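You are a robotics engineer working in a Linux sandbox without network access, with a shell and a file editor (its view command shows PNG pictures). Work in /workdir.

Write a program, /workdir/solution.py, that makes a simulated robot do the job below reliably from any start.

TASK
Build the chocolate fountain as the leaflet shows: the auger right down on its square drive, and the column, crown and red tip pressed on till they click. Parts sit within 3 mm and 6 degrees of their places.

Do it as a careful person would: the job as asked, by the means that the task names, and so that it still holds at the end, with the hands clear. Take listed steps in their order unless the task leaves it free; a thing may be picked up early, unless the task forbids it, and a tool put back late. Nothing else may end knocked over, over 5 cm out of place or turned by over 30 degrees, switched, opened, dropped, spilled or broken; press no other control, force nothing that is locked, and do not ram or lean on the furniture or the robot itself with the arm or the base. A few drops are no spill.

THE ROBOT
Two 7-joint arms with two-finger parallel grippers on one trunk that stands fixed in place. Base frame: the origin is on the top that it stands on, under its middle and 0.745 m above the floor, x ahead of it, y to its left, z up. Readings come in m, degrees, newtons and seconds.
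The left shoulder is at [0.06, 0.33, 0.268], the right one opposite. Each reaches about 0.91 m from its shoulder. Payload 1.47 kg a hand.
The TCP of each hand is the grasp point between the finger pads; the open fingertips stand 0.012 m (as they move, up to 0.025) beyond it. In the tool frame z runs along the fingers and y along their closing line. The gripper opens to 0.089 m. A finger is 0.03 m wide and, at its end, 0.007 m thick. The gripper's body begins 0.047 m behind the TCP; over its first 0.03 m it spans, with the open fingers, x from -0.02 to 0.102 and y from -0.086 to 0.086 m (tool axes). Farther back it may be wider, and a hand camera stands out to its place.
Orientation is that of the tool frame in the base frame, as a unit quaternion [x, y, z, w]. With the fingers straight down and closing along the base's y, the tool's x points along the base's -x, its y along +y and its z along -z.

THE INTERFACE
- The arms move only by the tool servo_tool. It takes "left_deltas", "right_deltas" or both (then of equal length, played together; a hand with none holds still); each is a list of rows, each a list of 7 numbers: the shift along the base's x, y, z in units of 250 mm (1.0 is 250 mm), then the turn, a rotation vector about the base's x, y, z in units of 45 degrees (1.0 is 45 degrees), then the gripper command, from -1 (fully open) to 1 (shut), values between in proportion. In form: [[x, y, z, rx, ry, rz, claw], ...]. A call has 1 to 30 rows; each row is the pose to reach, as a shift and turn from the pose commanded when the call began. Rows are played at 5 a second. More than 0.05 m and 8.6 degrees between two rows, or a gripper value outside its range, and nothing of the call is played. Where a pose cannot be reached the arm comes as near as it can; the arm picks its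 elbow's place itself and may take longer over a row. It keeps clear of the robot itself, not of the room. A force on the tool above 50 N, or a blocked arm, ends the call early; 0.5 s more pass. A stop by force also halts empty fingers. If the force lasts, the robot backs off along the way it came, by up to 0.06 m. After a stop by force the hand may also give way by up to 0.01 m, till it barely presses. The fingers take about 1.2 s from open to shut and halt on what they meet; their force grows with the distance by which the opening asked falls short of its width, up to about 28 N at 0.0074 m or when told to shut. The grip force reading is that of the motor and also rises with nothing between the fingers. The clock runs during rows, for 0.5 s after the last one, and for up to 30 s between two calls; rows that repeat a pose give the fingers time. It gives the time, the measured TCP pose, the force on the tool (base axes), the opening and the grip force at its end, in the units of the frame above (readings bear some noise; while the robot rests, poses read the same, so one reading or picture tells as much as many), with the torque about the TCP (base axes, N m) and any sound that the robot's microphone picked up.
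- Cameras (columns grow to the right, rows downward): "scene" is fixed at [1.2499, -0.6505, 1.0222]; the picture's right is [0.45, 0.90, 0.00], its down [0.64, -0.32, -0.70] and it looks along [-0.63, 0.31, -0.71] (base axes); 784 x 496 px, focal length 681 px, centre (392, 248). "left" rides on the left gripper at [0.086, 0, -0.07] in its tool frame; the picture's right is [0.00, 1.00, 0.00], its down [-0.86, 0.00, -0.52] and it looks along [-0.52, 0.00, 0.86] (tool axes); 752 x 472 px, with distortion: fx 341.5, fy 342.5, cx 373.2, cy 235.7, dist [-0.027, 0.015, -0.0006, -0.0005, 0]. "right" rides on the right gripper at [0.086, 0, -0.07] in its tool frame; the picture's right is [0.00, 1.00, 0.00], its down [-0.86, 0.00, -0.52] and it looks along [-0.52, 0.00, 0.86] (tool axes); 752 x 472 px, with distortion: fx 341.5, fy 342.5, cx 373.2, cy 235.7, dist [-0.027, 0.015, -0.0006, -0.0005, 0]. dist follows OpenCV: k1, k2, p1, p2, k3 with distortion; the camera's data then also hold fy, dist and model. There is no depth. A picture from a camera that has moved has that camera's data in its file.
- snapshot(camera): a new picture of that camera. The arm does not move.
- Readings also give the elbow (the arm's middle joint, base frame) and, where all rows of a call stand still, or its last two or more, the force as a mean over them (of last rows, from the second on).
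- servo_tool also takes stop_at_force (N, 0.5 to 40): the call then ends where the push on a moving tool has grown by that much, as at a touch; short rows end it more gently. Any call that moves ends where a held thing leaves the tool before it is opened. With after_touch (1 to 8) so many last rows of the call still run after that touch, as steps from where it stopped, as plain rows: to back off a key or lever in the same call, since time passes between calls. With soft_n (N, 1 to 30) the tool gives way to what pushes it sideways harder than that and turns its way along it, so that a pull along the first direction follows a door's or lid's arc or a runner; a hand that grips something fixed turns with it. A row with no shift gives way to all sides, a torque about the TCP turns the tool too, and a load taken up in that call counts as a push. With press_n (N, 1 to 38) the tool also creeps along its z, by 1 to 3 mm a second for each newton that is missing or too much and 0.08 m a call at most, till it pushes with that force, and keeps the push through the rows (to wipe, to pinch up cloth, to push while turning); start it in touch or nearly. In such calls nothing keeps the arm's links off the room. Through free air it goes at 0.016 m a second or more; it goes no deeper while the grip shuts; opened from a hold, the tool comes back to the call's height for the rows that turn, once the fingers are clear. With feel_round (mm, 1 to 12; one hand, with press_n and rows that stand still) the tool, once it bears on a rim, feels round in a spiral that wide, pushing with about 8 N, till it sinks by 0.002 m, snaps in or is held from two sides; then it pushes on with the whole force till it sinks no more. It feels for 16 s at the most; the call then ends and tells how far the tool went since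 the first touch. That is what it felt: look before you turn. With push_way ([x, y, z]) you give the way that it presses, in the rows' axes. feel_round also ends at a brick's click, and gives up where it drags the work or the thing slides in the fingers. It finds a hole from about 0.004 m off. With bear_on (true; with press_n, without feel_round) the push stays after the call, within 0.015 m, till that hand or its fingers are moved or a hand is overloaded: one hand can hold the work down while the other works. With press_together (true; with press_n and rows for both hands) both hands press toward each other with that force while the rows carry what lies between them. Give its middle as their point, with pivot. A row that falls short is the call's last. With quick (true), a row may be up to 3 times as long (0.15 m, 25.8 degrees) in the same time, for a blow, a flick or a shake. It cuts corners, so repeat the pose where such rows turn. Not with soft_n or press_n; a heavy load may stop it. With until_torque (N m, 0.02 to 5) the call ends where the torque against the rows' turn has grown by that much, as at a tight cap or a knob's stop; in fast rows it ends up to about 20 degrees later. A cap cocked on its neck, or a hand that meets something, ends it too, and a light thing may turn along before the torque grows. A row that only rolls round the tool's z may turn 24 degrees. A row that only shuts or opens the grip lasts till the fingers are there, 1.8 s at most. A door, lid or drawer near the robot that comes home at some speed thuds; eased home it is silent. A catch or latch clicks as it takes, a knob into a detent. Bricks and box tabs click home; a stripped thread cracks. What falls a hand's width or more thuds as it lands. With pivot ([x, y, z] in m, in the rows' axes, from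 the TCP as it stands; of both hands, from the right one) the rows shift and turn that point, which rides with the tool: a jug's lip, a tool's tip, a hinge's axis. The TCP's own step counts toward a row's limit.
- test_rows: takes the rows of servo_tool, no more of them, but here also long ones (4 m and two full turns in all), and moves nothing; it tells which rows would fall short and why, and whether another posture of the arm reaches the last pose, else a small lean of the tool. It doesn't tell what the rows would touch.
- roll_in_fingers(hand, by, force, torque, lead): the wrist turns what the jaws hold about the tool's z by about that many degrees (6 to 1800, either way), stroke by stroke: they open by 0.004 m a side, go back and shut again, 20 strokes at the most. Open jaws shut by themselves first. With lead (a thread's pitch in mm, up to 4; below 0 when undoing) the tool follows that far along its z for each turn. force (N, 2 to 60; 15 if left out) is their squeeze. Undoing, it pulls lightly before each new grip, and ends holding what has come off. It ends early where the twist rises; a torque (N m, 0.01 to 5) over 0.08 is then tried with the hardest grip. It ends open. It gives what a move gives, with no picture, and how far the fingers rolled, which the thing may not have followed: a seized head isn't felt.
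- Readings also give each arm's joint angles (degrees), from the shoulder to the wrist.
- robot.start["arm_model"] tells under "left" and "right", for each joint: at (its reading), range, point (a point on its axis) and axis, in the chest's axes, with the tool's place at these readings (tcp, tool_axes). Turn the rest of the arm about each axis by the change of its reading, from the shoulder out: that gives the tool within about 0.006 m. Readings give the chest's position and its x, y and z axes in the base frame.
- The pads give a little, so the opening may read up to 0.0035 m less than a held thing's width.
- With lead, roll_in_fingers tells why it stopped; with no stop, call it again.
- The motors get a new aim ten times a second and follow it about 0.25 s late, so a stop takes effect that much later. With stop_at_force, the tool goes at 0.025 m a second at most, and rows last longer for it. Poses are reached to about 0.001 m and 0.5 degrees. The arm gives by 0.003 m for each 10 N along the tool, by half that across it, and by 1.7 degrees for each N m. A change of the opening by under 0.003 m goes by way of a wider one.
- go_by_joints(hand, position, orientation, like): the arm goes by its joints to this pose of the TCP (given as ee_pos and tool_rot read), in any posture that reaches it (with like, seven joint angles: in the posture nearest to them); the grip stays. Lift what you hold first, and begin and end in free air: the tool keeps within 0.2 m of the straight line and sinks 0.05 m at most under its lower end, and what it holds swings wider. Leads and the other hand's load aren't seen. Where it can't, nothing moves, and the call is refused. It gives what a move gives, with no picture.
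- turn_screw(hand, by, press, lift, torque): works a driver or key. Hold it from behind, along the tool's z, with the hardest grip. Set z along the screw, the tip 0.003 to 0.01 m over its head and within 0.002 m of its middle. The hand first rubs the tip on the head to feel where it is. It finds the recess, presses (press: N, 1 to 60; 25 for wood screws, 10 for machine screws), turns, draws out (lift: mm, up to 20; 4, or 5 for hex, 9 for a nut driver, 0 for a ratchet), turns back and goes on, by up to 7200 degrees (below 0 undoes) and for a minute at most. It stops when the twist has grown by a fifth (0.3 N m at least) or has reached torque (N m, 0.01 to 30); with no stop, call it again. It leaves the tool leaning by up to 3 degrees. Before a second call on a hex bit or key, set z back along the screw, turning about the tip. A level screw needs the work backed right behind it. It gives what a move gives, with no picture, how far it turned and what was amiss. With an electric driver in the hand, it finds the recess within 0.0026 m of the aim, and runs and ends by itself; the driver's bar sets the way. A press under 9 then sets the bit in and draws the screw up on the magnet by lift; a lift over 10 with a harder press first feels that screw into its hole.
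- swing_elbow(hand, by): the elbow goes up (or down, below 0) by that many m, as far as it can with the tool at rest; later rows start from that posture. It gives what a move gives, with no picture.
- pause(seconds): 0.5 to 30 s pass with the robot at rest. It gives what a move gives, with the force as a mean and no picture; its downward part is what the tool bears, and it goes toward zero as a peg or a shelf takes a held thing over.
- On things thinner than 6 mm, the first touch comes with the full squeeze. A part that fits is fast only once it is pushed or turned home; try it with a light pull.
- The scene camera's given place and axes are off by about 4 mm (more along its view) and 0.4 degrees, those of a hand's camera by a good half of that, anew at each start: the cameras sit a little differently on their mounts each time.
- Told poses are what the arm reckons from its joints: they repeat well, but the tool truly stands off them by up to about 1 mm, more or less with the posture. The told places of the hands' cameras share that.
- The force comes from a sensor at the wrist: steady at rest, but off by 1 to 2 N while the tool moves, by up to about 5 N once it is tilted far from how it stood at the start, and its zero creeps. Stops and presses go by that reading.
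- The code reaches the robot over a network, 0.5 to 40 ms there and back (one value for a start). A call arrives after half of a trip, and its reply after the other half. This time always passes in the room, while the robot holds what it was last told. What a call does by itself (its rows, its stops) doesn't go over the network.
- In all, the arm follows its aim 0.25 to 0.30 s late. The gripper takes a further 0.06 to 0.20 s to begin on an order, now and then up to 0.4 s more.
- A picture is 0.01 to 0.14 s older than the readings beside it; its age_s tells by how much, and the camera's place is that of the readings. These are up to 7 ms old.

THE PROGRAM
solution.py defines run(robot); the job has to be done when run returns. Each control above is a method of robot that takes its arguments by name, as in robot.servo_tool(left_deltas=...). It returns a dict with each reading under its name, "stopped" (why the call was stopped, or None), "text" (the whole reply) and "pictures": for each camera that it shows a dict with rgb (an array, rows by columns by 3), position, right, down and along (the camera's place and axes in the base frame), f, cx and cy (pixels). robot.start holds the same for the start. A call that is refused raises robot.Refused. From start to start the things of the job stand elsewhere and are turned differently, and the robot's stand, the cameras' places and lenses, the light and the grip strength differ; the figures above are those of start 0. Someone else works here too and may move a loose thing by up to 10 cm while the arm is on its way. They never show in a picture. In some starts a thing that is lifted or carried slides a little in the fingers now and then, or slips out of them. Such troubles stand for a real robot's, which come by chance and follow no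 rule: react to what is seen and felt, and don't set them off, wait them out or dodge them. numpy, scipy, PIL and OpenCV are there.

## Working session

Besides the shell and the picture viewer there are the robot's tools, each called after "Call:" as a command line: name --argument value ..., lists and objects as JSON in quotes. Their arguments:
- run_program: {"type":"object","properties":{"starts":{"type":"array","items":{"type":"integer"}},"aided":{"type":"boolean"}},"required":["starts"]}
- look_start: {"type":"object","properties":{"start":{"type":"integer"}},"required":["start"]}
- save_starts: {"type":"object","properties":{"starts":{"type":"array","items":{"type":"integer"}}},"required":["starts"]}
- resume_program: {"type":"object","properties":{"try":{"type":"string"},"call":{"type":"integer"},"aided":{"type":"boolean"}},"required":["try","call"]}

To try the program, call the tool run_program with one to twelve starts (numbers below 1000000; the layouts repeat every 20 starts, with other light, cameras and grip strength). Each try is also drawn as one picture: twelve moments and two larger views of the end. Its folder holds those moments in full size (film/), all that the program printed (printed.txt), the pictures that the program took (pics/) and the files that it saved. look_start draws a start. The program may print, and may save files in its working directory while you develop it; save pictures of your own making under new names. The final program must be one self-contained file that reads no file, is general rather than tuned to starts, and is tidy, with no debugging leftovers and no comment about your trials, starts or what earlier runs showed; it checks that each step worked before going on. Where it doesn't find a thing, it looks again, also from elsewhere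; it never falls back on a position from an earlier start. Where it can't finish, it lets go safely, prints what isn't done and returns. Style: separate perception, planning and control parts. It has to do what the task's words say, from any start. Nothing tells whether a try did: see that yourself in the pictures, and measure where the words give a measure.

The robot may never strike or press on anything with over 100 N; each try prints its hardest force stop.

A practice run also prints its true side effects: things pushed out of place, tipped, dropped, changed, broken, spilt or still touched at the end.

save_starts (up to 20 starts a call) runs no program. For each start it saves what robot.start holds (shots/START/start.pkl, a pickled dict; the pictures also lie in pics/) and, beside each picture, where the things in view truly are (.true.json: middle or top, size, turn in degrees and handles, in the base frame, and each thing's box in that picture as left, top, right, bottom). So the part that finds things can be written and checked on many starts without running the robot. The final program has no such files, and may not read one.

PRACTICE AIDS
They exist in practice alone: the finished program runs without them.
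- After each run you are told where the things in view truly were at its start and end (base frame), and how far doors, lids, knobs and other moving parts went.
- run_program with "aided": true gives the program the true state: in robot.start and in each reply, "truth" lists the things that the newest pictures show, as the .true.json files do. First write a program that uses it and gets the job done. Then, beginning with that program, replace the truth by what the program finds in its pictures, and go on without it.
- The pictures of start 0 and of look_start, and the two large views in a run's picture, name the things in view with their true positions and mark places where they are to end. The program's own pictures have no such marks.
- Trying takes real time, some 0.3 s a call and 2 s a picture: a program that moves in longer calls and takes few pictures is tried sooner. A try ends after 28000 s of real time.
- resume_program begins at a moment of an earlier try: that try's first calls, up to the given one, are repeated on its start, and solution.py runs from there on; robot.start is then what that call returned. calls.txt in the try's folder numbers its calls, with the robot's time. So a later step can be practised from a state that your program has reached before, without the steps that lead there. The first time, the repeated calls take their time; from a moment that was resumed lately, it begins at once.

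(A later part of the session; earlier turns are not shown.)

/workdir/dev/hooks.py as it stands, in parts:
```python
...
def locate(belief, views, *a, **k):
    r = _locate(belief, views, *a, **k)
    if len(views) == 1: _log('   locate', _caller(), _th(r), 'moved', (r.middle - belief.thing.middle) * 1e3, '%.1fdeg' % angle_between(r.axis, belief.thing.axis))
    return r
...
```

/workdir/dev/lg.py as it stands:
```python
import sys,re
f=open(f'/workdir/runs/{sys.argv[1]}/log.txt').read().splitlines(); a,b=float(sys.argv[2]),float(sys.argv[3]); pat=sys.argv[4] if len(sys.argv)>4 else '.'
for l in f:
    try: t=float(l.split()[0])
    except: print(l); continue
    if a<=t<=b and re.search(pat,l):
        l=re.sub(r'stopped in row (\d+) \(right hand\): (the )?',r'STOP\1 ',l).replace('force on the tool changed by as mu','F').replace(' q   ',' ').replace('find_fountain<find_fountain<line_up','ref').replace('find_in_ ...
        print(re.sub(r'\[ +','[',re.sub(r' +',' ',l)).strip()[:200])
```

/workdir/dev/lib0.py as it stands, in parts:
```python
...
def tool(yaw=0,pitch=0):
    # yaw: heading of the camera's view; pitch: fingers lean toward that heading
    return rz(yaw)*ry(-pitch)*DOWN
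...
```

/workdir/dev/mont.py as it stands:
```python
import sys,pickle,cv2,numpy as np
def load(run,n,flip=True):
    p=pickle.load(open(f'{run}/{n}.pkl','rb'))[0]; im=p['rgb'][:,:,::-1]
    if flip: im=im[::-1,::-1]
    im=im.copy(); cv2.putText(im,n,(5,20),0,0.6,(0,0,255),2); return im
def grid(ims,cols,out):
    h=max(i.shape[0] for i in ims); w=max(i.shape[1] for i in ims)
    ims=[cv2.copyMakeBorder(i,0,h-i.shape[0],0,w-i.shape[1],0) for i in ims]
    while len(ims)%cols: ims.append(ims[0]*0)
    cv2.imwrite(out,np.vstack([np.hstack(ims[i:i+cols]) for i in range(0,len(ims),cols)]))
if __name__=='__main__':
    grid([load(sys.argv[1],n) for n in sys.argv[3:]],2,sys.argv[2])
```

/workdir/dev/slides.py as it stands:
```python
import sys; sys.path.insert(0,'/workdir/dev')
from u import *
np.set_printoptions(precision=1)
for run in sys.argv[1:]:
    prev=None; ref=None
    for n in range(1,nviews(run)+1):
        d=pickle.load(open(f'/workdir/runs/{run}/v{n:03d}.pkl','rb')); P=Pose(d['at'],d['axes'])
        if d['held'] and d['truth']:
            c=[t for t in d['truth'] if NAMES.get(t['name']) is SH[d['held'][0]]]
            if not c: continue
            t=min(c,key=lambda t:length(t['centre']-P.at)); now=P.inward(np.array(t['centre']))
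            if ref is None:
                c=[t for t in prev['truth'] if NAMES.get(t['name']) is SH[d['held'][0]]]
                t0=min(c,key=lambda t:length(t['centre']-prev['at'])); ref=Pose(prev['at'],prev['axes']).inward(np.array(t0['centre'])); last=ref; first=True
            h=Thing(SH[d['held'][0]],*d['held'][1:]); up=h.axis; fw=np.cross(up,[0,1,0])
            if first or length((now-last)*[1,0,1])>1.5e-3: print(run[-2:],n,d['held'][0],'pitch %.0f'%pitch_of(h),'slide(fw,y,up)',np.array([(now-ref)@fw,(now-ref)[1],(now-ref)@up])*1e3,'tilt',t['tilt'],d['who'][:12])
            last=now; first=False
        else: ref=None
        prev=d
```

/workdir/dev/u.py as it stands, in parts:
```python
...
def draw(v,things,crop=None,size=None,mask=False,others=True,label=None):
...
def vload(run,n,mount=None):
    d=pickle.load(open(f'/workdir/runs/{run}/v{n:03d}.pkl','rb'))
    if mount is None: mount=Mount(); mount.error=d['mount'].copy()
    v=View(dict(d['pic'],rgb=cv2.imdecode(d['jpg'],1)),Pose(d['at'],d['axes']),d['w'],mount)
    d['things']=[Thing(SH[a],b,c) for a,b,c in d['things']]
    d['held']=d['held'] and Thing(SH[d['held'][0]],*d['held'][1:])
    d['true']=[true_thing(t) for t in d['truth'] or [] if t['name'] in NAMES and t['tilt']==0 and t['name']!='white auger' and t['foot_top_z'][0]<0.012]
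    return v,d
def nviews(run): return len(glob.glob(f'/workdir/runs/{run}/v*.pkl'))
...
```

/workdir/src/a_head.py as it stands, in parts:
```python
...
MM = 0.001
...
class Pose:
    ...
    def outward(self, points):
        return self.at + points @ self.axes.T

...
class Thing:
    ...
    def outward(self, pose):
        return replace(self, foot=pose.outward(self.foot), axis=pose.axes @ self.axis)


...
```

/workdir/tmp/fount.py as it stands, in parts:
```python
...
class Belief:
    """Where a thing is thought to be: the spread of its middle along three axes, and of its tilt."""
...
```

```bash
cd /workdir && cat > dev/fits.py <<'E'
import sys,re
# one line per attempt at fitting
for run in sys.argv[2:]:
    L=open(f'/workdir/runs/{run}/log.txt').read().splitlines(); cur=''
    def out():
        if cur and re.search(sys.argv[1],cur): print(re.sub(r'\[ +','[',re.sub(' +',' ',cur))[:230])
    for l in L:
        if 'LOOK' in l and 'line_up' in l: out(); cur='%s v%s'%(run.split('start')[1],l.split('LOOK')[1].split()[0]); n=0
        elif 'inhand' in l.replace('find_in_hand','inhand') and 'line_up' in l:
            m=re.search(r'put_on (.*)@\[.*?\] (t\S+ s\S+) err(\[.*?\]) (tt\d+) moved (\[.*?\]) (\S+)',l); cur+=' %s %s e%s %s mv%s %s'%m.groups() if m else ' ?'
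        elif ' fountain ' in l and cur and 'err' in l: cur+=' B'+re.search(r'err(\[.*?\])',l).group(1)
        elif 'move<line_up' in l and cur: cur+=' hp'+str([int(float(x)) for x in re.findall(r'\[(.*?)\]',l)[1].split()])
        elif 'feel<' in l and 'go_home' in l and 'foot' in l: cur+=' z%d%s'%(float(re.search(r'foot\[(.*?)\]',l).group(1).split()[2]),'*' if 'snap' in l else '')
        elif 'HOVER' in l or 'SETBACK' in l: out(); cur=''
    out()
E
python3 dev/fits.py spacer 013_start{57,42,46} | head -64
```

```text
57 v15 spacer t3.9 s0.63 e[0.8 -1.7 -1.4] tt0 mv[0.4 -0.3 -1.3] 4.0deg B[1.1 -1.4 -1.1] hp[106, 45, -1] z216 z87 z83
57 v23 spacer t2.3 s0.77 e[1.1 -3.5 -2.4] tt2 mv[0.8 -2.5 -0.8] 2.4deg B[1.3 0. -0.9] hp[-89, 44, 0] z221 z221
57 v24 spacer t0.2 s0.79 e[1. -3.9 -2.5] tt4 mv[0.1 -1.9 -0. ] 0.2deg B[1.6 0.8 -0.4] hp[-90, 43, 0] z222 z222
57 v25 spacer t0.3 s0.79 e[0.8 -4.3 -2.4] tt4 mv[-0.1 -0.8 0.4] 0.2deg B[1.6 0.5 -0.1] hp[-90, 44, 0] z223 z223
57 v26 spacer t2.0 s0.79 e[0.7 -4.7 -3.2] tt4 mv[0.3 -0.8 -1. ] 2.2deg B[1.6 0.5 -0.5] hp[-90, 46, 0] z221 z221
57 v27 spacer t0.5 s0.78 e[1. -4.7 -2.8] tt6 mv[-0.4 -0.4 -0.1] 0.0deg B[1.5 1.1 -0.4] hp[-89, 46, 0] z222 z222
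57 v28 spacer t2.2 s0.77 e[0.5 -4.1 -2.5] tt6 mv[0.2 0.5 0.7] 2.0deg B[1.5 0.7 -0.6] hp[-89, 44, 0] z222 z222
57 v29 spacer t0.3 s0.79 e[1. -4.7 -2.4] tt4 mv[-0.3 0.2 0.2] 0.2deg B[1.7 0.4 -0.5] hp[-89, 44, 0] z223 z223
57 v30 spacer t0.3 s0.79 e[0.5 -4.2 -2.5] tt4 mv[0.3 0.1 -0.1] 0.0deg B[1.6 0.4 -0.7] hp[-90, 44, 0] z221 z215 z201 z200 z201 z200
57 v44 spacer t3.2 s0.73 e[2.9 -2.6 -1.4] tt0 mv[1.3 -1.4 -1.6] 3.3deg B[1.2 -0.6 -1.3] hp[-44, 45, 0] z216 z186 z183 z131 z130
57 v66 spacer t2.9 s0.70 e[2.1 -2. -1.2] tt1 mv[1.6 -1.1 -1.4] 2.9deg B[2.2 -1. -1.2] hp[-45, 45, 0] z216 z175 z171
42 v21 spacer t4.8 s0.80 e[-1.8 1.5 -1. ] tt0 mv[-1.4 0.5 -0.8] 4.9deg B[-1.9 -0.2 -0.5] hp[89, 46, 0] z216 z209 z209 z204
42 v22 spacer t0.3 s0.76 e[-1.9 1. -1.3] tt4 mv[-0.5 0.1 0.1] 0.4deg B[-2.1 0.1 -0.6] hp[89, 46, 1] z216 z87 z84
42 v30 spacer t2.7 s0.77 e[-0.1 -0.9 -1.7] tt1 mv[0.2 -1.2 -1.2] 3.1deg B[-0.7 2.6 -0.2] hp[-90, 44, 0] z216 z210 z210 z210
42 v31 spacer t0.2 s0.74 e[-0.5 -2.7 -3.1] tt7 mv[-0.5 -3.7 -1.3] 0.1deg B[-0.4 2.6 1.4] hp[-90, 44, 0] z221* z221
42 v32 spacer t0.1 s0.75 e[-0.2 -3.6 -3.1] tt7 mv[0.1 -1.8 0.2] 0.1deg B[-1.1 2.9 0.4] hp[-90, 45, 0] z221 z221
42 v33 spacer t0.1 s0.73 e[-0.3 -3. -3.1] tt7 mv[-0.1 -0.8 0. ] 0.0deg B[-0.9 3. 0.2] hp[-90, 45, 0] z221 z221
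42 v34 spacer t0.3 s0.73 e[-0.7 -3.7 -3.3] tt7 mv[0.2 -0.9 0.1] 0.2deg B[-0.8 2.8 0.1] hp[-90, 45, 0] z222 z222
42 v35 spacer t0.5 s0.73 e[-0.9 -3.6 -3.3] tt7 mv[-0.1 -0.1 -0.2] 0.4deg B[-0.7 3.2 0.1] hp[-90, 45, 0] z221 z221
42 v36 spacer t0.3 s0.73 e[-0.4 -3.9 -3.4] tt7 mv[-0.1 -0.4 0.2] 0.2deg B[-0.8 3.1 0.2] hp[-90, 44, 1] z222 z222
42 v37 spacer t0.5 s0.75 e[-0.5 -4.9 -3.3] tt7 mv[0.2 -1.4 -0.2] 0.3deg B[-1. 2.6 0. ] hp[-90, 45, 0] z221 z221
42 v51 spacer t3.0 s0.73 e[-0.7 -0.9 -1.2] tt0 mv[0.1 -0.2 -1.2] 3.0deg B[-1.6 2.1 -0.3] hp[-75, 45, 0] z215 z213 z212 z212
42 v52 spacer t2.2 s0.63 e[-0.1 -4.2 -4.3] tt10 mv[0.5 -5. -2. ] 2.4deg B[-1.8 2.4 -0.5] hp[-76, 46, 1] z218* z218
42 v53 spacer t0.8 s0.60 e[0.4 -4.2 -3.9] tt12 mv[0.7 -2. -0.1] 1.0deg B[-1.9 2.6 -0.4] hp[-76, 46, 1] z219 z219
42 v54 spacer t0.7 s0.62 e[-0.1 -4.8 -3.4] tt12 mv[-0. -1.6 0.4] 0.3deg B[-1.9 2.7 -0.2] hp[-75, 46, 0] z219 z219
42 v55 spacer t0.4 s0.60 e[-0.2 -4.4 -4.4] tt12 mv[0.4 -0.8 0.2] 0.3deg B[-1.8 2.5 -0.3] hp[-75, 46, 0] z221 z221
42 v56 spacer t0.5 s0.60 e[-0.1 -3.6 -3.7] tt12 mv[-0.2 0.7 0.4] 0.6deg B[-1.7 2.4 -0.2] hp[-75, 47, 1] z220 z219
42 v57 spacer t1.8 s0.59 e[0.4 -8.4 -5.7] tt15 mv[0.7 -4.8 -1.6] 2.0deg B[-2. 3.2 0.1] hp[-76, 45, 1] z218 z218
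42 v58 spacer t0.3 s0.62 e[1.2 -9.4 -5.2] tt13 mv[1.2 -2.9 -0.1] 0.5deg B[-1.6 2.1 -0.4] hp[-76, 45, 1] z217 z217
42 v72 spacer t2.8 s0.78 e[-0.2 -0.5 -1.4] tt0 mv[0. -1.8 -1.1] 2.8deg B[-1. 2.6 -0. ] hp[-90, 45, 0] z222 z222
42 v73 spacer t0.3 s0.77 e[-0.7 -1.5 -2. ] tt4 mv[-0.1 -1.8 -0.5] 0.3deg B[-1.1 2.8 -0. ] hp[-90, 45, 0] z221 z221
42 v74 spacer t0.2 s0.76 e[0. -2. -2.3] tt5 mv[0. -1.5 -0. ] 0.1deg B[-1.2 2.7 -0.1] hp[-90, 45, 0] z222 z222
42 v75 spacer t0.2 s0.79 e[-0.5 -2.5 -1.8] tt5 mv[0.2 -0.7 0. ] 0.0deg B[-1.3 2.8 0. ] hp[-89, 44, 0] z221 z221
42 v76 spacer t0.2 s0.79 e[-0.5 -1.9 -1.7] tt5 mv[0.1 0.6 0.4] 0.2deg B[-1.2 2.8 0.1] hp[-90, 45, 0] z222 z222
42 v77 spacer t0.1 s0.78 e[-0.2 -2.1 -1.9] tt5 mv[-0. -0.5 -0.3] 0.1deg B[-1. 2.4 -0.1] hp[-90, 45, 0] z223 z223
42 v78 spacer t0.1 s0.75 e[-0.6 -2.1 -2.6] tt5 mv[-0.2 -0.5 0.1] 0.0deg B[-1.3 2.5 -0. ] hp[-90, 45, 0] z223 z223
42 v79 spacer t0.2 s0.77 e[0.2 -2.4 -1.7] tt5 mv[-0. -0.3 -0.2] 0.1deg B[-1.3 2.8 -0. ] hp[-90, 45, 0] z215 z205 z204 z204
42 v93 spacer t2.9 s0.78 e[-0.4 -0.8 -1.9] tt0 mv[-0.1 -1.9 -1.3] 2.9deg B[-0.9 1.9 1.1] hp[-89, 44, 0] z215 z132 z127
42 v101 spacer t4.0 s0.77 e[-0.7 1. -1.8] tt0 mv[0.3 0.7 -1.4] 4.0deg B[-2.2 2.2 -0.2] hp[-45, 45, 0] z216 z175 z171
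46 v15 spacer t3.4 s0.77 e[-2.7 1.8 -2. ] tt0 mv[-3.2 1.7 -2. ] 3.4deg B[-0.5 -1.5 -0.2] hp[135, 45, 0] z216 z199 z195 z177 z169 z169
46 v16 spacer t1.2 s0.77 e[-1.3 -0.7 -1.5] tt3 mv[0.1 -0.6 0.6] 1.3deg B[0.1 -2.2 0. ] hp[135, 46, 0] z222* z222
46 v17 spacer t0.3 s0.77 e[-0.8 -0.5 -1.3] tt5 mv[0.2 -0.5 -0.3] 0.2deg B[0.4 -2.1 -0.1] hp[135, 46, 0] z223 z223
46 v18 spacer t0.4 s0.76 e[-1.2 -1.4 -1.8] tt4 mv[0.6 -0.3 0.2] 0.2deg B[0.2 -2. -0.1] hp[135, 46, 0] z215 z204 z204 z203
46 v19 spacer t0.7 s0.78 e[-1.4 -1.1 -1.6] tt5 mv[-0.5 0.1 -0.1] 0.3deg B[1.3 -3.8 1.3] hp[134, 46, 1] z223* z223
46 v20 spacer t4.2 s0.72 e[-1.4 -0.3 -1. ] tt5 mv[-0.2 0.6 1.1] 4.2deg B[0.3 -2.2 0. ] hp[135, 41, 0] z225 z225
46 v21 spacer t3.1 s0.78 e[-2.6 1.2 -1.7] tt0 mv[-0.8 1.4 -1.4] 2.9deg B[-0.7 -1.5 -0.5] hp[135, 44, 0] z223 z223
46 v22 spacer t1.4 s0.76 e[-1.1 -1.6 -1.4] tt3 mv[1.1 -1.9 0.5] 1.3deg B[-0. -2.2 -0.2] hp[134, 46, 0] z216 z205 z199 z194* z172 z163
46 v36 spacer t0.1 s0.67 e[-0.9 -0. 0. ] tt0 mv[-1.3 0.7 -0.2] 0.3deg B[-2. 1.6 -0. ] hp[-75, 41, 0] z216 z88 z83
46 v44 spacer t4.1 s0.56 e[-2.1 -0.8 -1.1] tt7 mv[-1.2 0.1 0.2] 3.9deg B[-1. 1.5 0.2] hp[-120, 37, 0] z215 z131 z127
46 v67 spacer t0.5 s0.66 e[-1.6 1.2 -0.1] tt0 mv[-0.4 -0.4 -0.1] 0.5deg B[-1.2 2.9 0.8] hp[-45, 42, 0] z216 z175 z172
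```

```bash
cd /workdir && cat > tmp/m2.py <<'E'
import sys; sys.path.insert(0,'dev')
from u import *
ims=[];ims2=[]
for run,n in (('013_start42',21),('013_start42',93),('013_start57',23)):
    v,d=vload(run,n); h=d['held'].outward(v.tool)
    f=locate(Belief(h,(4*MM,1.2*MM,4*MM),3,v.tool.axes),[v],d['things'],tries=4)
    ims.append(draw(v,[h],crop=h,size=480,label=f'{run[-2:]} {n} prior')); ims2.append(draw(v,[f],crop=h,size=480,label='fit'))
cv2.imwrite('tmp/a.png',np.vstack([np.hstack(ims),np.hstack(ims2)]))
E
OMP_NUM_THREADS=1 python3 tmp/m2.py
```

```text
(no output)
```

View /workdir/tmp/a.png

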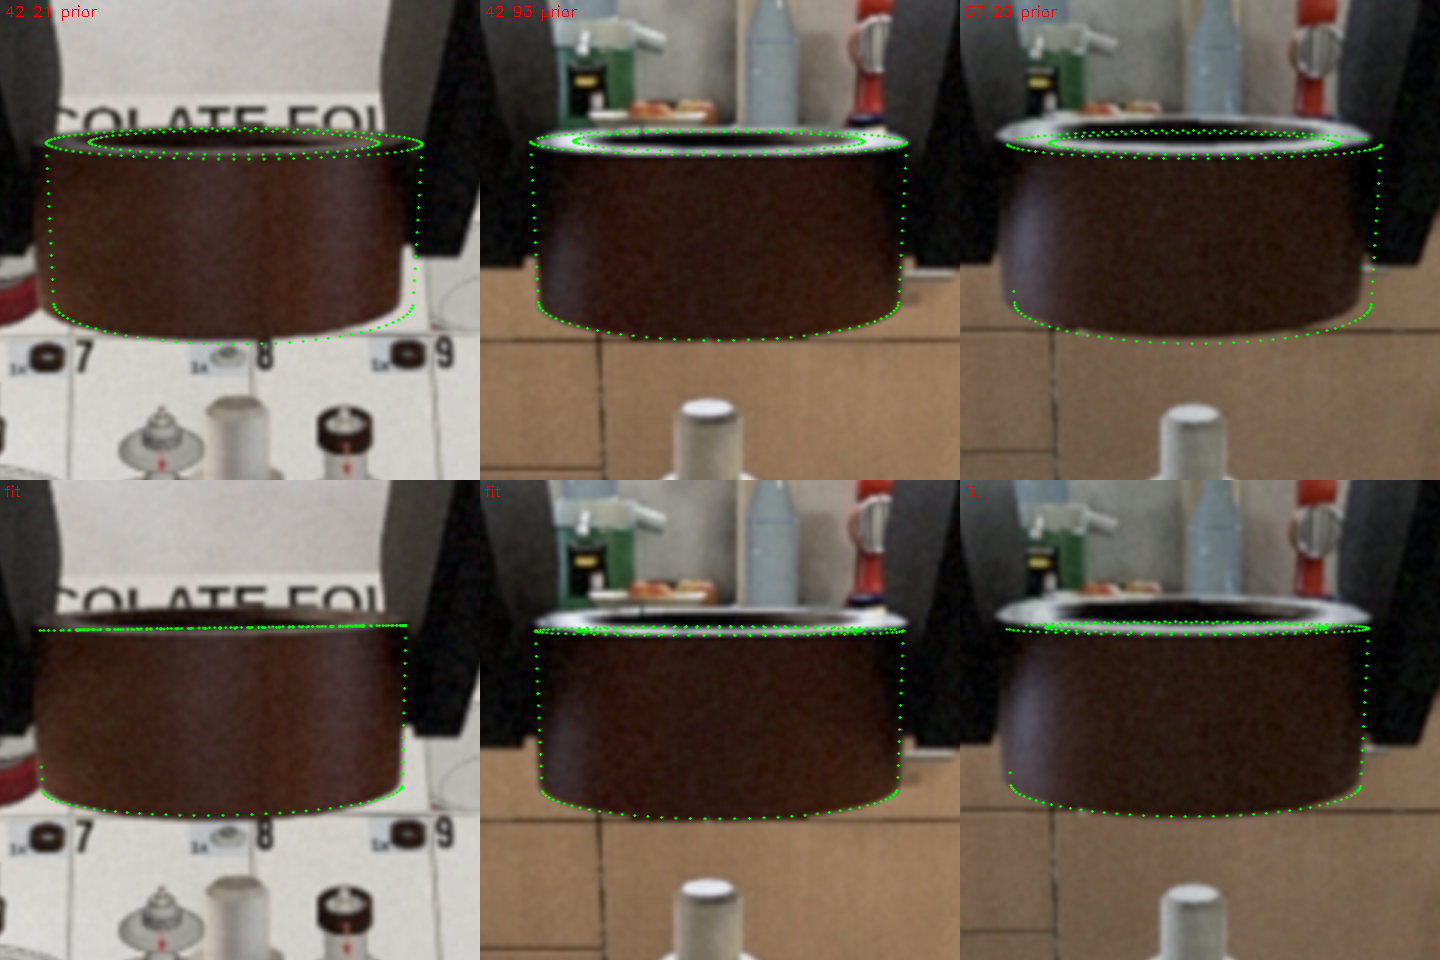

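```bash
cd /workdir && OMP_NUM_THREADS=1 python3 dev/slides.py 013_start{57,45,42,46,49,51,53,55} | python3 -c "
import sys,re
for l in sys.stdin:
    v=[float(x) for x in re.search(r'\[(.*?)\]',l).group(1).split()]; t=int(re.search(r'tilt (\d+)',l).group(1))
    if abs(v[0])>2.7 or abs(v[2])>2 or t>2: print(l.strip().replace('slide(fw,y,up)',''))
" | head -50; for r in 1001 46 49 57; do echo == $r; grep -B3 "not in the fingers" runs/013_start$r/log.txt | grep -v "^ *File\|^ *\(self\|raise\|~\)" | sed 's/  */ /g' | cut -c1-210; done
```

```text
42 109 crown pitch -15  [ 0.9 -1.1  0.1] tilt 4 line_up<put_
46 44 spacer pitch 42  [-2.8 -1.5 -1. ] tilt 7 line_up<put_
46 87 red tip pitch -8  [-0.5  0.6  2.1] tilt 15 set_down
51 51 crown pitch 0  [-0.2  1.8 -0.8] tilt 5 line_up<put_
53 38 small tier pitch 42  [ 0.5 -1.9 -2. ] tilt 6 line_up<put_
55 15 spacer pitch 42  [ 1.2 -0.7  0.5] tilt 3 line_up<put_
== 1001
 85.4 #32 move<come_out<take [ 370.2 -379.1 224.8] [-119.8 9.8 0. ] F [ 0.1 -0.2 -1.1] w29.7 q foot[ 369.8 -379.8 60.4] 
 88.3 #33 travel<hover<put_on [ 591.6 -252.5 272.4] [-120.1 9.8 0.3] F [-0.2 0.2 -0.1] w22.8 q [-19, 21, 39, 86, -19, 84, -38] foot[ 591.9 -253.7 108. ] 
 89.9 #34 set_opening<check_grip<travel [ 591.6 -252.6 272.1] [-120.1 9.8 0.3] F [-0.2 0.2 -0.2] w39.9 q [-19, 21, 39, 86, -19, 84, -38] 
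 89.9 #34 SETBACK the column is not in the fingers
--
<run_path>.Setback: the column is not in the fingers
== 46
370.9 #193 feel<take [ 808.2 -102.9 57.7] [-27.1 36.9 -4.8] F [-0.3 -0.2 0.1] w62.1 q 
372.4 #194 set_opening<take [ 808.3 -102.9 57.7] [-27.1 36.9 -4.8] F [-0.4 -0.3 -0.1] w0.0 q 
374.1 #195 set_opening<check_grip<take [ 808.3 -102.9 57.6] [-27.1 36.9 -4.8] F [-0.4 -0.1 -0.3] w51.5 q 
374.1 #195 SETBACK the medium tier is not in the fingers
== 49
502.5 #245 move<come_out<take [672.8 -92.4 113.4] [-30.3 41.8 0.3] F [-0.2 -0.6 -1.2] w42.0 q foot[679.2 -95.9 69.6] 
504.6 #246 travel<hover<put_on [ 637.5 -156. 270.1] [-37.1 42.5 1.4] F [ 0.8 -0.8 3. ] w0.0 q [-119, -13, 143, 107, -40, 46, -92] foot[ 644.3 -160. 226.4] stopped in row 8 (right hand): the held thing left the 
506.9 #247 set_opening<check_grip<travel [ 638.4 -156.8 271. ] [-37.1 42.5 1.4] F [-0.1 -0.4 -0.5] w52.4 q [-119, -13, 143, 107, -40, 46, -92] 
506.9 #247 SETBACK the medium tier is not in the fingers
--
645.5 #316 move<come_out<take [315.6 -25.1 110.4] [115.6 30.7 7.5] F [-0.2 -0.7 -0.9] w40.7 q foot[312.2 -29.2 66.5] 
648.4 #317 travel<hover<put_on [ 480.4 -168.7 301.3] [109. 37.1 2.6] F [ 0.4 -1.6 0.2] w0.0 q [-122, -2, 124, 108, 36, 87, 65] foot[ 477.8 -166.5 257.2] stopped in row 12 (right hand): the held thing left the t
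650.2 #318 set_opening<check_grip<travel [ 479.2 -166.3 300.1] [109.3 37.1 2.7] F [-0.5 -0.5 -0.6] w51.7 q [-122, -2, 124, 108, 36, 86, 65] 
650.2 #318 SETBACK the small tier is not in the fingers
== 57
460.0 #233 move<set_down [720.6 -92.4 82.2] [133.2 -34.3 -3.3] F [-0.2 0. -0.3] w39.2 q foot[727.4 -98.9 56.1] 
462.1 #234 feel<set_down [722.6 -92.2 56.3] [132.7 -34.2 -4.2] F [-0.1 -0.9 3.4] w0.0 q foot[729.7 -98.4 30.2] stopped in row 6 (right hand): the force on the tool changed by as muc 
463.8 #235 set_opening<check_grip<set_down [722.1 -91.9 55.7] [133. -34.1 -3.9] F [-0.2 0.1 0. ] w52.0 q 
463.8 #235 SETBACK the spacer is not in the fingers
```

```bash
cd /workdir && for r in 1000 1002 1003; do echo == $r; grep "FORCED" runs/013_start$r/log.txt | sed 's/.*DROP//; s/  */ /g' | tr '\n' ';'; echo; python3 - <<E
import pickle,glob
T={}
for f in sorted(glob.glob('runs/013_start$r/v*.pkl'))[-10:]:
    for t in pickle.load(open(f,'rb'))['truth']: T[(t['name'],round(t['centre'][0],2),round(t['centre'][1],2))]=t
for t in T.values():
    if 'board' not in t['name'] and 'leafl' not in t['name']: print('  ',t['name'],t['centre'],t['tilt'])
E
done; python3 dev/lg.py 013_start46 362 373 | cut -c1-160; cat > tmp/m2.py <<'E'
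import sys; sys.path.insert(0,'dev')
from u import *
ims=[]
for run in ('013_start1000','013_start1002'):
    N=nviews(run)
    ims.append(np.hstack([draw(vload(run,n)[0],[]) for n in (N-9,N-7)]))
cv2.imwrite('tmp/a.png',np.vstack(ims))
E
OMP_NUM_THREADS=1 python3 tmp/m2.py
```

```text
== 1000
 auger near [ 649.6 -140.4 117.2]; column near [ 404.4 -280.4 139. ]; red tip near [ 489.6 -258. 109. ]; crown near [ 541.9 -274.7 162.3]; spacer near [ 460.6 -241.6 117. ]; spacer near [ 332.6 -214.9 147.8]; medium tier near [ 577.1 -133.6 109.2]; large tier near [ 360. -150.1 149. ];
   white auger [0.718, -0.105, 0.106] 16
   brown spacer [0.389, -0.2, 0.019] 180
   large fountain tier [0.377, -0.114, 0.023] 0
   brown spacer [0.282, -0.203, 0.019] 0
   medium fountain tier [0.606, -0.091, 0.023] 0
   brown spacer [0.767, -0.156, 0.019] 0
   small fountain tier [0.181, -0.29, 0.023] 0
   fountain column [0.667, -0.766, -0.73] 90
   copper crown [0.569, -0.285, 0.103] 0
   red auger tip [0.521, -0.267, 0.074] 0
   chocolate fountain base [0.49, -0.255, 0.052] 0
== 1002
 red tip near [ 584.4 -164.9 257. ]; crown near [ 683.5 -311.9 225.9]; spacer near [ 559.2 -248.3 267. ]; small tier near [ 421.1 -157.7 230.3]; medium tier near [ 590.7 -255.9 257. ]; large tier near [ 572.2 -230.1 257. ];
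   white auger [0.59, -0.255, 0.153] 0
   brown spacer [0.59, -0.256, 0.093] 0
   large fountain tier [0.523, -0.118, 0.025] 175
   brown spacer [0.549, -0.277, 0.084] 90
   medium fountain tier [0.622, -0.197, 0.109] 7
   brown spacer [0.429, -0.222, 0.019] 0
   small fountain tier [0.377, -0.128, 0.023] 0
   fountain column [0.59, -0.255, 0.145] 0
   copper crown [0.714, -0.353, 0.019] 33
   red auger tip [0.552, -0.101, 0.019] 90
   chocolate fountain base [0.59, -0.255, 0.052] 0
== 1003
 red tip near [ 644. -204.7 194.4]; crown near [ 646.4 -337.5 176.6]; spacer near [ 688.7 -260.8 297. ]; small tier near [ 381. -168.1 194.4]; medium tier near [ 630. -141.1 194.7];
   white auger [0.54, -0.256, 0.153] 0
   brown spacer [0.54, -0.255, 0.093] 0
   large fountain tier [0.54, -0.255, 0.115] 0
   medium fountain tier [0.649, -0.116, 0.023] 0
   brown spacer [0.695, -0.257, 0.019] 0
   small fountain tier [0.339, -0.145, 0.023] 0
   fountain column [0.54, -0.255, 0.145] 0
   copper crown [0.65, -0.328, 0.019] 0
   red auger tip [0.595, -0.194, 0.019] 90
   chocolate fountain base [0.54, -0.255, 0.052] 0
365.4 #188 travel<hover<take [812.5 -103.2 111.1] [-25.5 35.7 -6.7] F [-0.1 -0.7 0.5] w62.1 q [25, 65, -3, 43, -33, 56, -112]
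365.4 #188 HOVER take k 0 merit 0.64 slack 2.2
365.4 #189 LOOK 46 sight<take
365.4 #189 locate sight<take medium tier@[811.9 -106.5 7.8] t10.3 s0.68 err[-1.7 0.5 0.6] tt10 moved [-0.2 0.6 0.7] 0.2deg
366.4 #190 move<take [813. -102.4 111.7] [-25.8 35.8 -6.1] F [-0.4 -0.4 -0.1] w62.1
369.6 #191 feel<take [812.4 -102.5 51.9] [-26.4 35.9 -5.9] F [-0.5 -0.5 0. ] w62.1
369.6 #192 LOOK 47 sight<take
369.6 #192 locate sight<take medium tier@[809.7 -107.1 14. ] t8.8 s0.37 err[-21.3 52.6 8.8] tt7 moved [-2.6 -0.9 6.2] 1.9deg
370.9 #193 feel<take [808.2 -102.9 57.7] [-27.1 36.9 -4.8] F [-0.3 -0.2 0.1] w62.1
372.4 #194 set_opening<take [808.3 -102.9 57.7] [-27.1 36.9 -4.8] F [-0.4 -0.3 -0.1] w0.0
```

View /workdir/tmp/a.png

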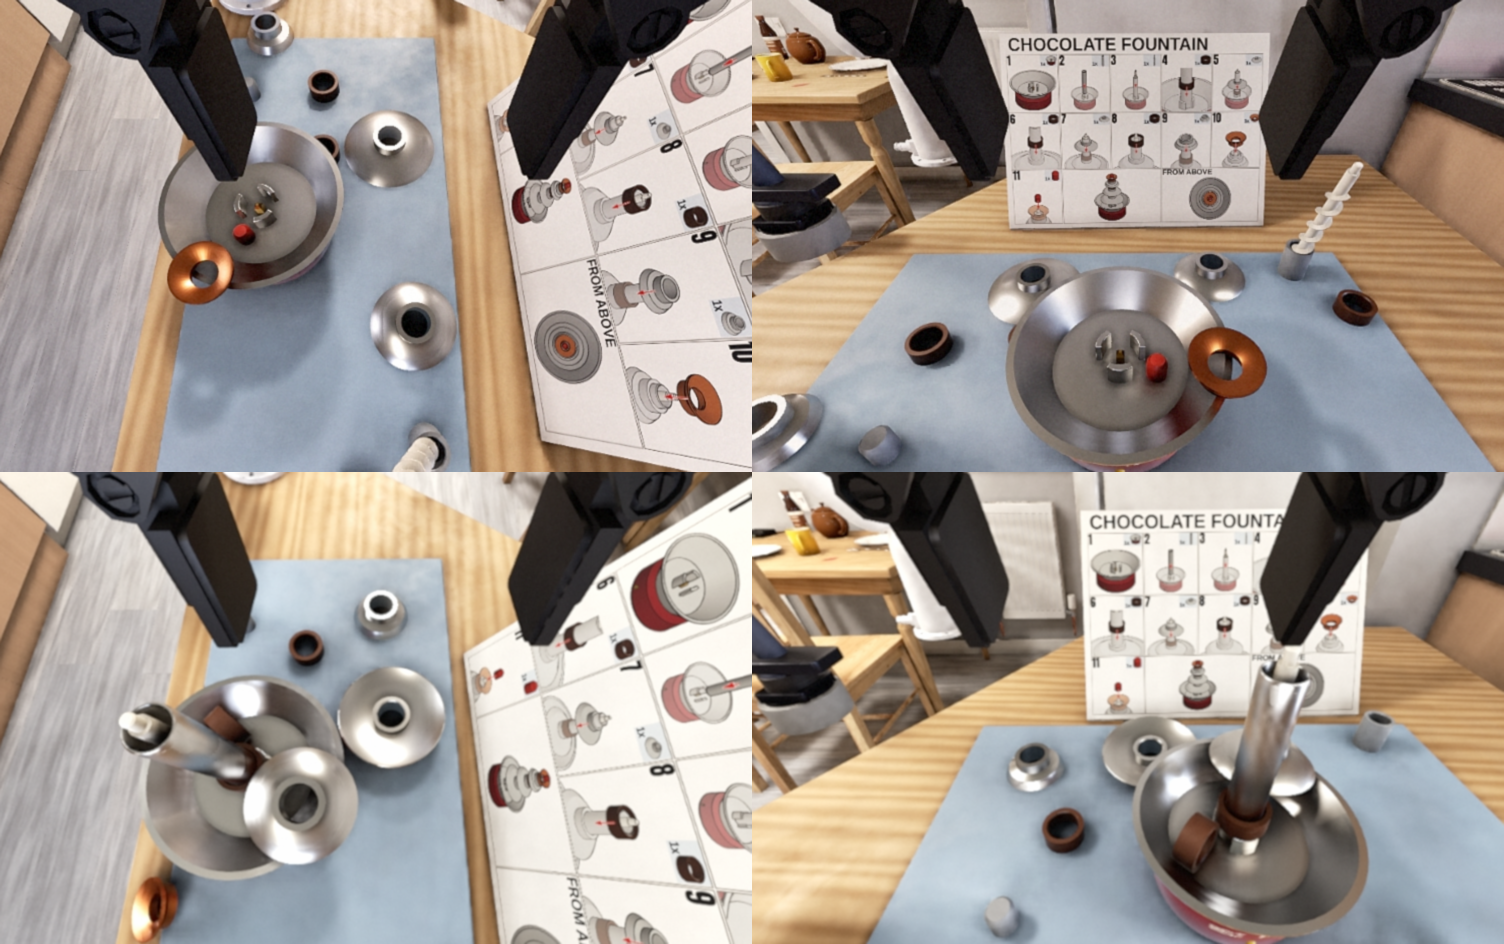

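```bash
cd /workdir && python3 dev/fits.py 'tip' 013_start{57,45,42,46,53} | cut -c1-150; for r in 42 46; do grep "put_on auger@" runs/013_start$r/log.txt | grep -v inhand | grep -o "err\[[^]]*\]" | tr '\n' ' '; echo; done; grep -A7 "LOOK 72 " runs/013_start42/log.txt | grep "feel\|move<" | cut -c1-150; for r in 55 49; do grep -B1 "not where" runs/013_start$r/log.txt | grep locate | sed 's/  */ /g' | cut -c1-150; done; python3 dev/lg.py 013_start57 265 290 'set_down' | cut -c1-170;  python3 dev/lg.py 013_start57 440 464 'take|set_down' | cut -c1-170
```

```text
57 v78 red tip t3.2 s0.44 e[2.2 -0.2 0.8] tt2 mv[1.8 1.7 0.6] 3.0deg B[2. -0.6 0.2] hp[-89, 15, -3] z237 z237 z231*
45 v46 red tip t4.6 s0.64 e[2.7 2.7 -0.7] tt2 mv[1.2 0.2 -0.4] 4.8deg B[1.9 0.2 -0.3] hp[76, 33, -2] z237 z231*
42 v113 red tip t1.1 s0.48 e[0.6 0.5 3.6] tt1 mv[2.7 0.5 3.4] 1.1deg B[-1.8 1.6 -0.2] hp[164, 0, 1] z238 z238
42 v114 red tip t2.1 s0.56 e[-1.3 0.1 2.3] tt1 mv[0.4 -0.8 0.1] 2.2deg B[-1.7 1.2 0.2] hp[165, 0, -1] z238 z238
42 v115 red tip t2.9 s0.52 e[0.9 0.6 3.6] tt3 mv[2.4 -0.5 1.8] 3.1deg B[-1.6 1.3 -0. ] hp[164, -2, 0] z238 z238
42 v116 red tip t1.5 s0.54 e[-0.1 0.3 3.4] tt2 mv[1.3 -0.4 2. ] 1.8deg B[-2. 1.1 -0.2] hp[165, -1, 0] z239 z239
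42 v117 red tip t6.9 s0.56 e[3.3 -0.2 5.7] tt1 mv[3.3 -0.5 2.4] 6.9deg B[-1.6 1.6 -0.4] hp[164, -8, 0] z242 z238 z238
42 v118 red tip t2.3 s0.57 e[2.9 -0.7 7.3] tt8 mv[3.9 -1.9 6. ] 2.3deg B[-1.7 1.1 -0.2] hp[164, -9, -1] z240 z240
42 v119 red tip t3.0 s0.64 e[3. -1.1 7.8] tt10 mv[3.1 -0.6 4.4] 3.0deg B[-1.9 1.2 -0.3] hp[165, -10, 1] z242 z242
42 v120 red tip t1.3 s0.64 e[2.8 -0.6 6.9] tt10 mv[1.9 -0.2 2.1] 1.1deg B[-1.9 1.4 -0.5] hp[165, -11, 2] z252 z252
46 v79 red tip t6.7 s0.58 e[-0.5 1.7 2.5] tt1 mv[0. 2.7 2.9] 7.0deg B[-0.4 1.3 0. ] hp[-120, -6, 0] z241 z241
46 v80 red tip t1.6 s0.50 e[0.6 1.7 4.3] tt7 mv[2.4 3.2 5.3] 1.7deg B[-0.7 1.2 0.7] hp[-119, -8, 1] z238 z238
46 v81 red tip t0.2 s0.51 e[0.1 2. 5. ] tt8 mv[1.6 2.9 3.2] 0.2deg B[-0.4 1.4 0.3] hp[-119, -8, 0] z239 z239
46 v82 red tip t1.1 s0.55 e[-0.7 1.5 4.3] tt8 mv[0.2 1.6 2.1] 1.2deg B[-0.5 1.6 -0.1] hp[-120, -7, 0] z240 z240
46 v83 red tip t0.7 s0.53 e[0.5 1.7 4.3] tt8 mv[1.1 1. 1.4] 0.7deg B[-0.5 1.2 0.3] hp[-119, -8, 0] z240 z240
46 v84 red tip t0.5 s0.49 e[0.3 1.8 4.9] tt9 mv[1. 1.1 2. ] 0.7deg B[-0.4 1.3 1.1] hp[-119, -8, 0] z241 z240
46 v85 red tip t0.6 s0.52 e[0.5 2.3 5. ] tt9 mv[0.1 0.9 0.6] 0.5deg B[0. 1.3 -0.2] hp[-119, -8, 1] z241 z240
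46 v86 red tip t0.6 s0.51 e[-0.2 2.4 5.2] tt9 mv[0.3 0.3 0.8] 0.5deg B[0. 1.4 -1.2] hp[-119, -8, 0] z241 z241
46 v100 red tip t0.7 s0.55 e[-0.6 -1.7 2.1] tt0 mv[0.5 -2.1 2.2] 0.6deg B[-2.4 0.4 2.5] hp[150, 0, 0] z238 z238
46 v101 red tip t9.0 s0.64 e[1.8 -2.4 5.3] tt1 mv[3.4 -2. 3.9] 8.9deg B[-2.2 0.3 1.7] hp[149, -9, -2] z238 z237 z237 z232*
53 v46 red tip t3.5 s0.38 e[-0.3 1.7 1.3] tt0 mv[-0. 1.8 0.7] 3.7deg B[1.7 1.7 -0.7] hp[-90, 11, 0] z237 z237 z231*
err[-2.3  1.  -0. ] err[-1.8  1.2 -0. ] err[ -2.4   0.3 -14.8] err[ -0.2   0.9 -17.2] err[ -1.9   0.7 -15. ] err[ -1.9   1.6 -15.7] err[ -2.9   0.6 -15.8] err[ -2.    1.5 -15.8] err[ -1.3   0.5 -13.9] 
err[-1.3 -0.5 -0.4] err[-0.8  1.   0.1] err[-0.6  0.1  0. ] err[ -1.2  -0.6 -16. ] err[ -1.5  -0.2 -17. ] err[ -1.    0.1 -15.9] err[ -0.    0.7 -16.2] err[ -1.4  -0.8 -15. ] err[ -1.4  -1.7 -16. ] err[-2.3  0.1 -0.1] err[ -2.7   0.2 -14.9] 
558.8 #297 move<line_up<put_on [ 588.8 -243.7  272.3] [-90.7  45.    0.7] F [ 0.3  0.9 -0.7] w40.8 q   foot[ 589.1 -252.5  240.1]  
561.3 #298 feel<lower<go_home [ 589.1 -244.   254.6] [-91.   45.2   0.8] F [ 0.2  0.7 -0.6] w40.8 q   foot[ 589.4 -252.9  222.4] stopped in row 10 (ri
562.7 #299 feel<lower<go_home [ 588.9 -243.6  254.4] [-91.   45.2   0.8] F [ 0.2  0.5 -0.1] w40.8 q   foot[ 589.2 -252.5  222.2] stopped in row 5 (rig
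563.6 #300 move<put_on [ 589.2 -243.   272.7] [-90.4  44.9   0.3] F [ 0.4  0.9 -0.9] w40.8 q   foot[ 589.3 -251.7  240.5]  
487.7 #250 locate sight<take large tier@[430.8 -96.2 11.8] t0.1 s0.28 err[91.8 6.8 1.8] tt0 moved [2.2 1.7 1.8] 0.1deg
699.4 #369 locate sight<take spacer@[820.8 -97. 10. ] t0.0 s0.00 err[-2.2 2. 0. ] tt0 moved [0. 0. 0.] 0.0deg
 44.4 #15 locate sight<take spacer@[ 859.9 -208. 10. ] t0.1 s0.09 err[ 46.9 -36. -0. ] tt0 moved [-2. 2.6 -0. ] 0.1deg
274.0 #142 travel<hover<set_down [518.7 -97.5 81.8] [-14.9 43.7 0. ] F [-0.5 -0.1 -0.1] w40.4 q [-92, -24, 123, 133, -74, 13, -56] foot[529.9 -99.6 49.6]
275.4 #143 HOVER set_down k 0 merit 3.57 slack 8.5
275.4 #144 LOOK 31 set_down
275.4 #144 locate inhand<set_down spacer@[530.5 -100.7 50.2] t0.7 s0.79 err[4.5 -0.8 -1.8] tt4 moved [0.1 -0.9 0.2] 0.7deg
276.5 #145 move<set_down [518.4 -96.4 82.1] [-14.4 44.2 -0.9] F [-0.1 0.3 -0.2] w40.4 foot[529.7 -99.6 50.3]
279.5 #146 feel<set_down [518.7 -96.5 41.3] [-14.4 44.2 -0.9] F [-0.6 0.1 0.5] w40.4 foot[530. -99.7 9.5] STOP12 F
280.7 #147 set_opening<let_go<set_down [518.7 -96.5 41.2] [-14.4 44.2 -0.9] F [-0.2 0. 0. ] w51.6
282.0 #148 move<come_out<set_down [518.6 -97.1 82.1] [-14.3 44. -0.8] F [-0.2 0.2 0. ] w51.6
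440.4 #220 move<take [836.8 -10.8 96.5] [-122.8 -47. 2.3] F [-0.1 -0.3 -0.4] w52.0
443.6 #221 feel<take [837.5 -11.6 37.6] [-122.8 -46.5 2.1] F [0. -0.1 -0.6] w52.0
443.6 #222 LOOK 51 sight<take
443.6 #222 locate sight<take spacer@[845.6 -0.4 -0.4] t0.1 s0.41 err[0.6 -1.4 -0.4] tt0 moved [0. -0.1 -0.4] 0.1deg
445.1 #223 set_opening<take [837.6 -11.8 38.1] [-122.9 -46.6 2. ] F [-0.1 -0.3 0.2] w40.0
446.4 #224 move<come_out<take [837.5 -11.6 97.1] [-122.9 -46.6 2. ] F [0.3 -0.3 -0.7] w39.6 foot[846.1 -0.6 59. ]
450.1 #225 travel<hover<set_down [717.7 -93.5 87.7] [150.1 -46.7 -0.1] F [-0.4 0.3 0.1] w39.6 q [-100, -83, 104, 90, 55, 34, 38] foot[729.9 -100.4 49.6]
452.6 #226 HOVER set_down k 0 merit 3.66 slack 21.0
452.6 #227 LOOK 52 set_down
452.6 #227 locate inhand<set_down spacer@[731.5 -101.2 48.3] t3.3 s0.76 err[-0.1 -0. -1.7] tt0 moved [1.6 -1.4 -1.4] 3.2deg
454.1 #228 move<set_down [720.1 -94.6 82.5] [147.8 -34.5 -3.4] F [-0.7 0.1 -0.1] w39.6 foot[728.2 -99.2 55. ]
456.1 #229 feel<set_down [719.7 -94.8 54.6] [147.8 -33.9 -3.4] F [-0.5 -0.1 0. ] w39.2 foot[727.6 -99.2 27. ] STOP6 Fc
458.9 #231 travel<hover<set_down [721.9 -91.7 83.1] [133.2 -34.3 -3.4] F [-0.1 0.4 -0.2] w39.2 q [-132, -51, 151, 79, -15, 42, 87] foot[728.5 -98.1 55.6]
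458.9 #231 HOVER set_down k 0 merit 3.56 slack 5.5
458.9 #232 LOOK 53 set_down
458.9 #232 locate inhand<set_down spacer@[728. -96.2 43.4] t18.0 s0.77 err[0. -0.1 1. ] tt9 moved [-0.1 1.5 -12.4] 4.2deg
460.0 #233 move<set_down [720.6 -92.4 82.2] [133.2 -34.3 -3.3] F [-0.2 0. -0.3] w39.2 foot[727.4 -98.9 56.1]
462.1 #234 feel<set_down [722.6 -92.2 56.3] [132.7 -34.2 -4.2] F [-0.1 -0.9 3.4] w0.0 foot[729.7 -98.4 30.2] STOP6 Fc
463.8 #235 set_opening<check_grip<set_down [722.1 -91.9 55.7] [133. -34.1 -3.9] F [-0.2 0.1 0. ] w52.0
```

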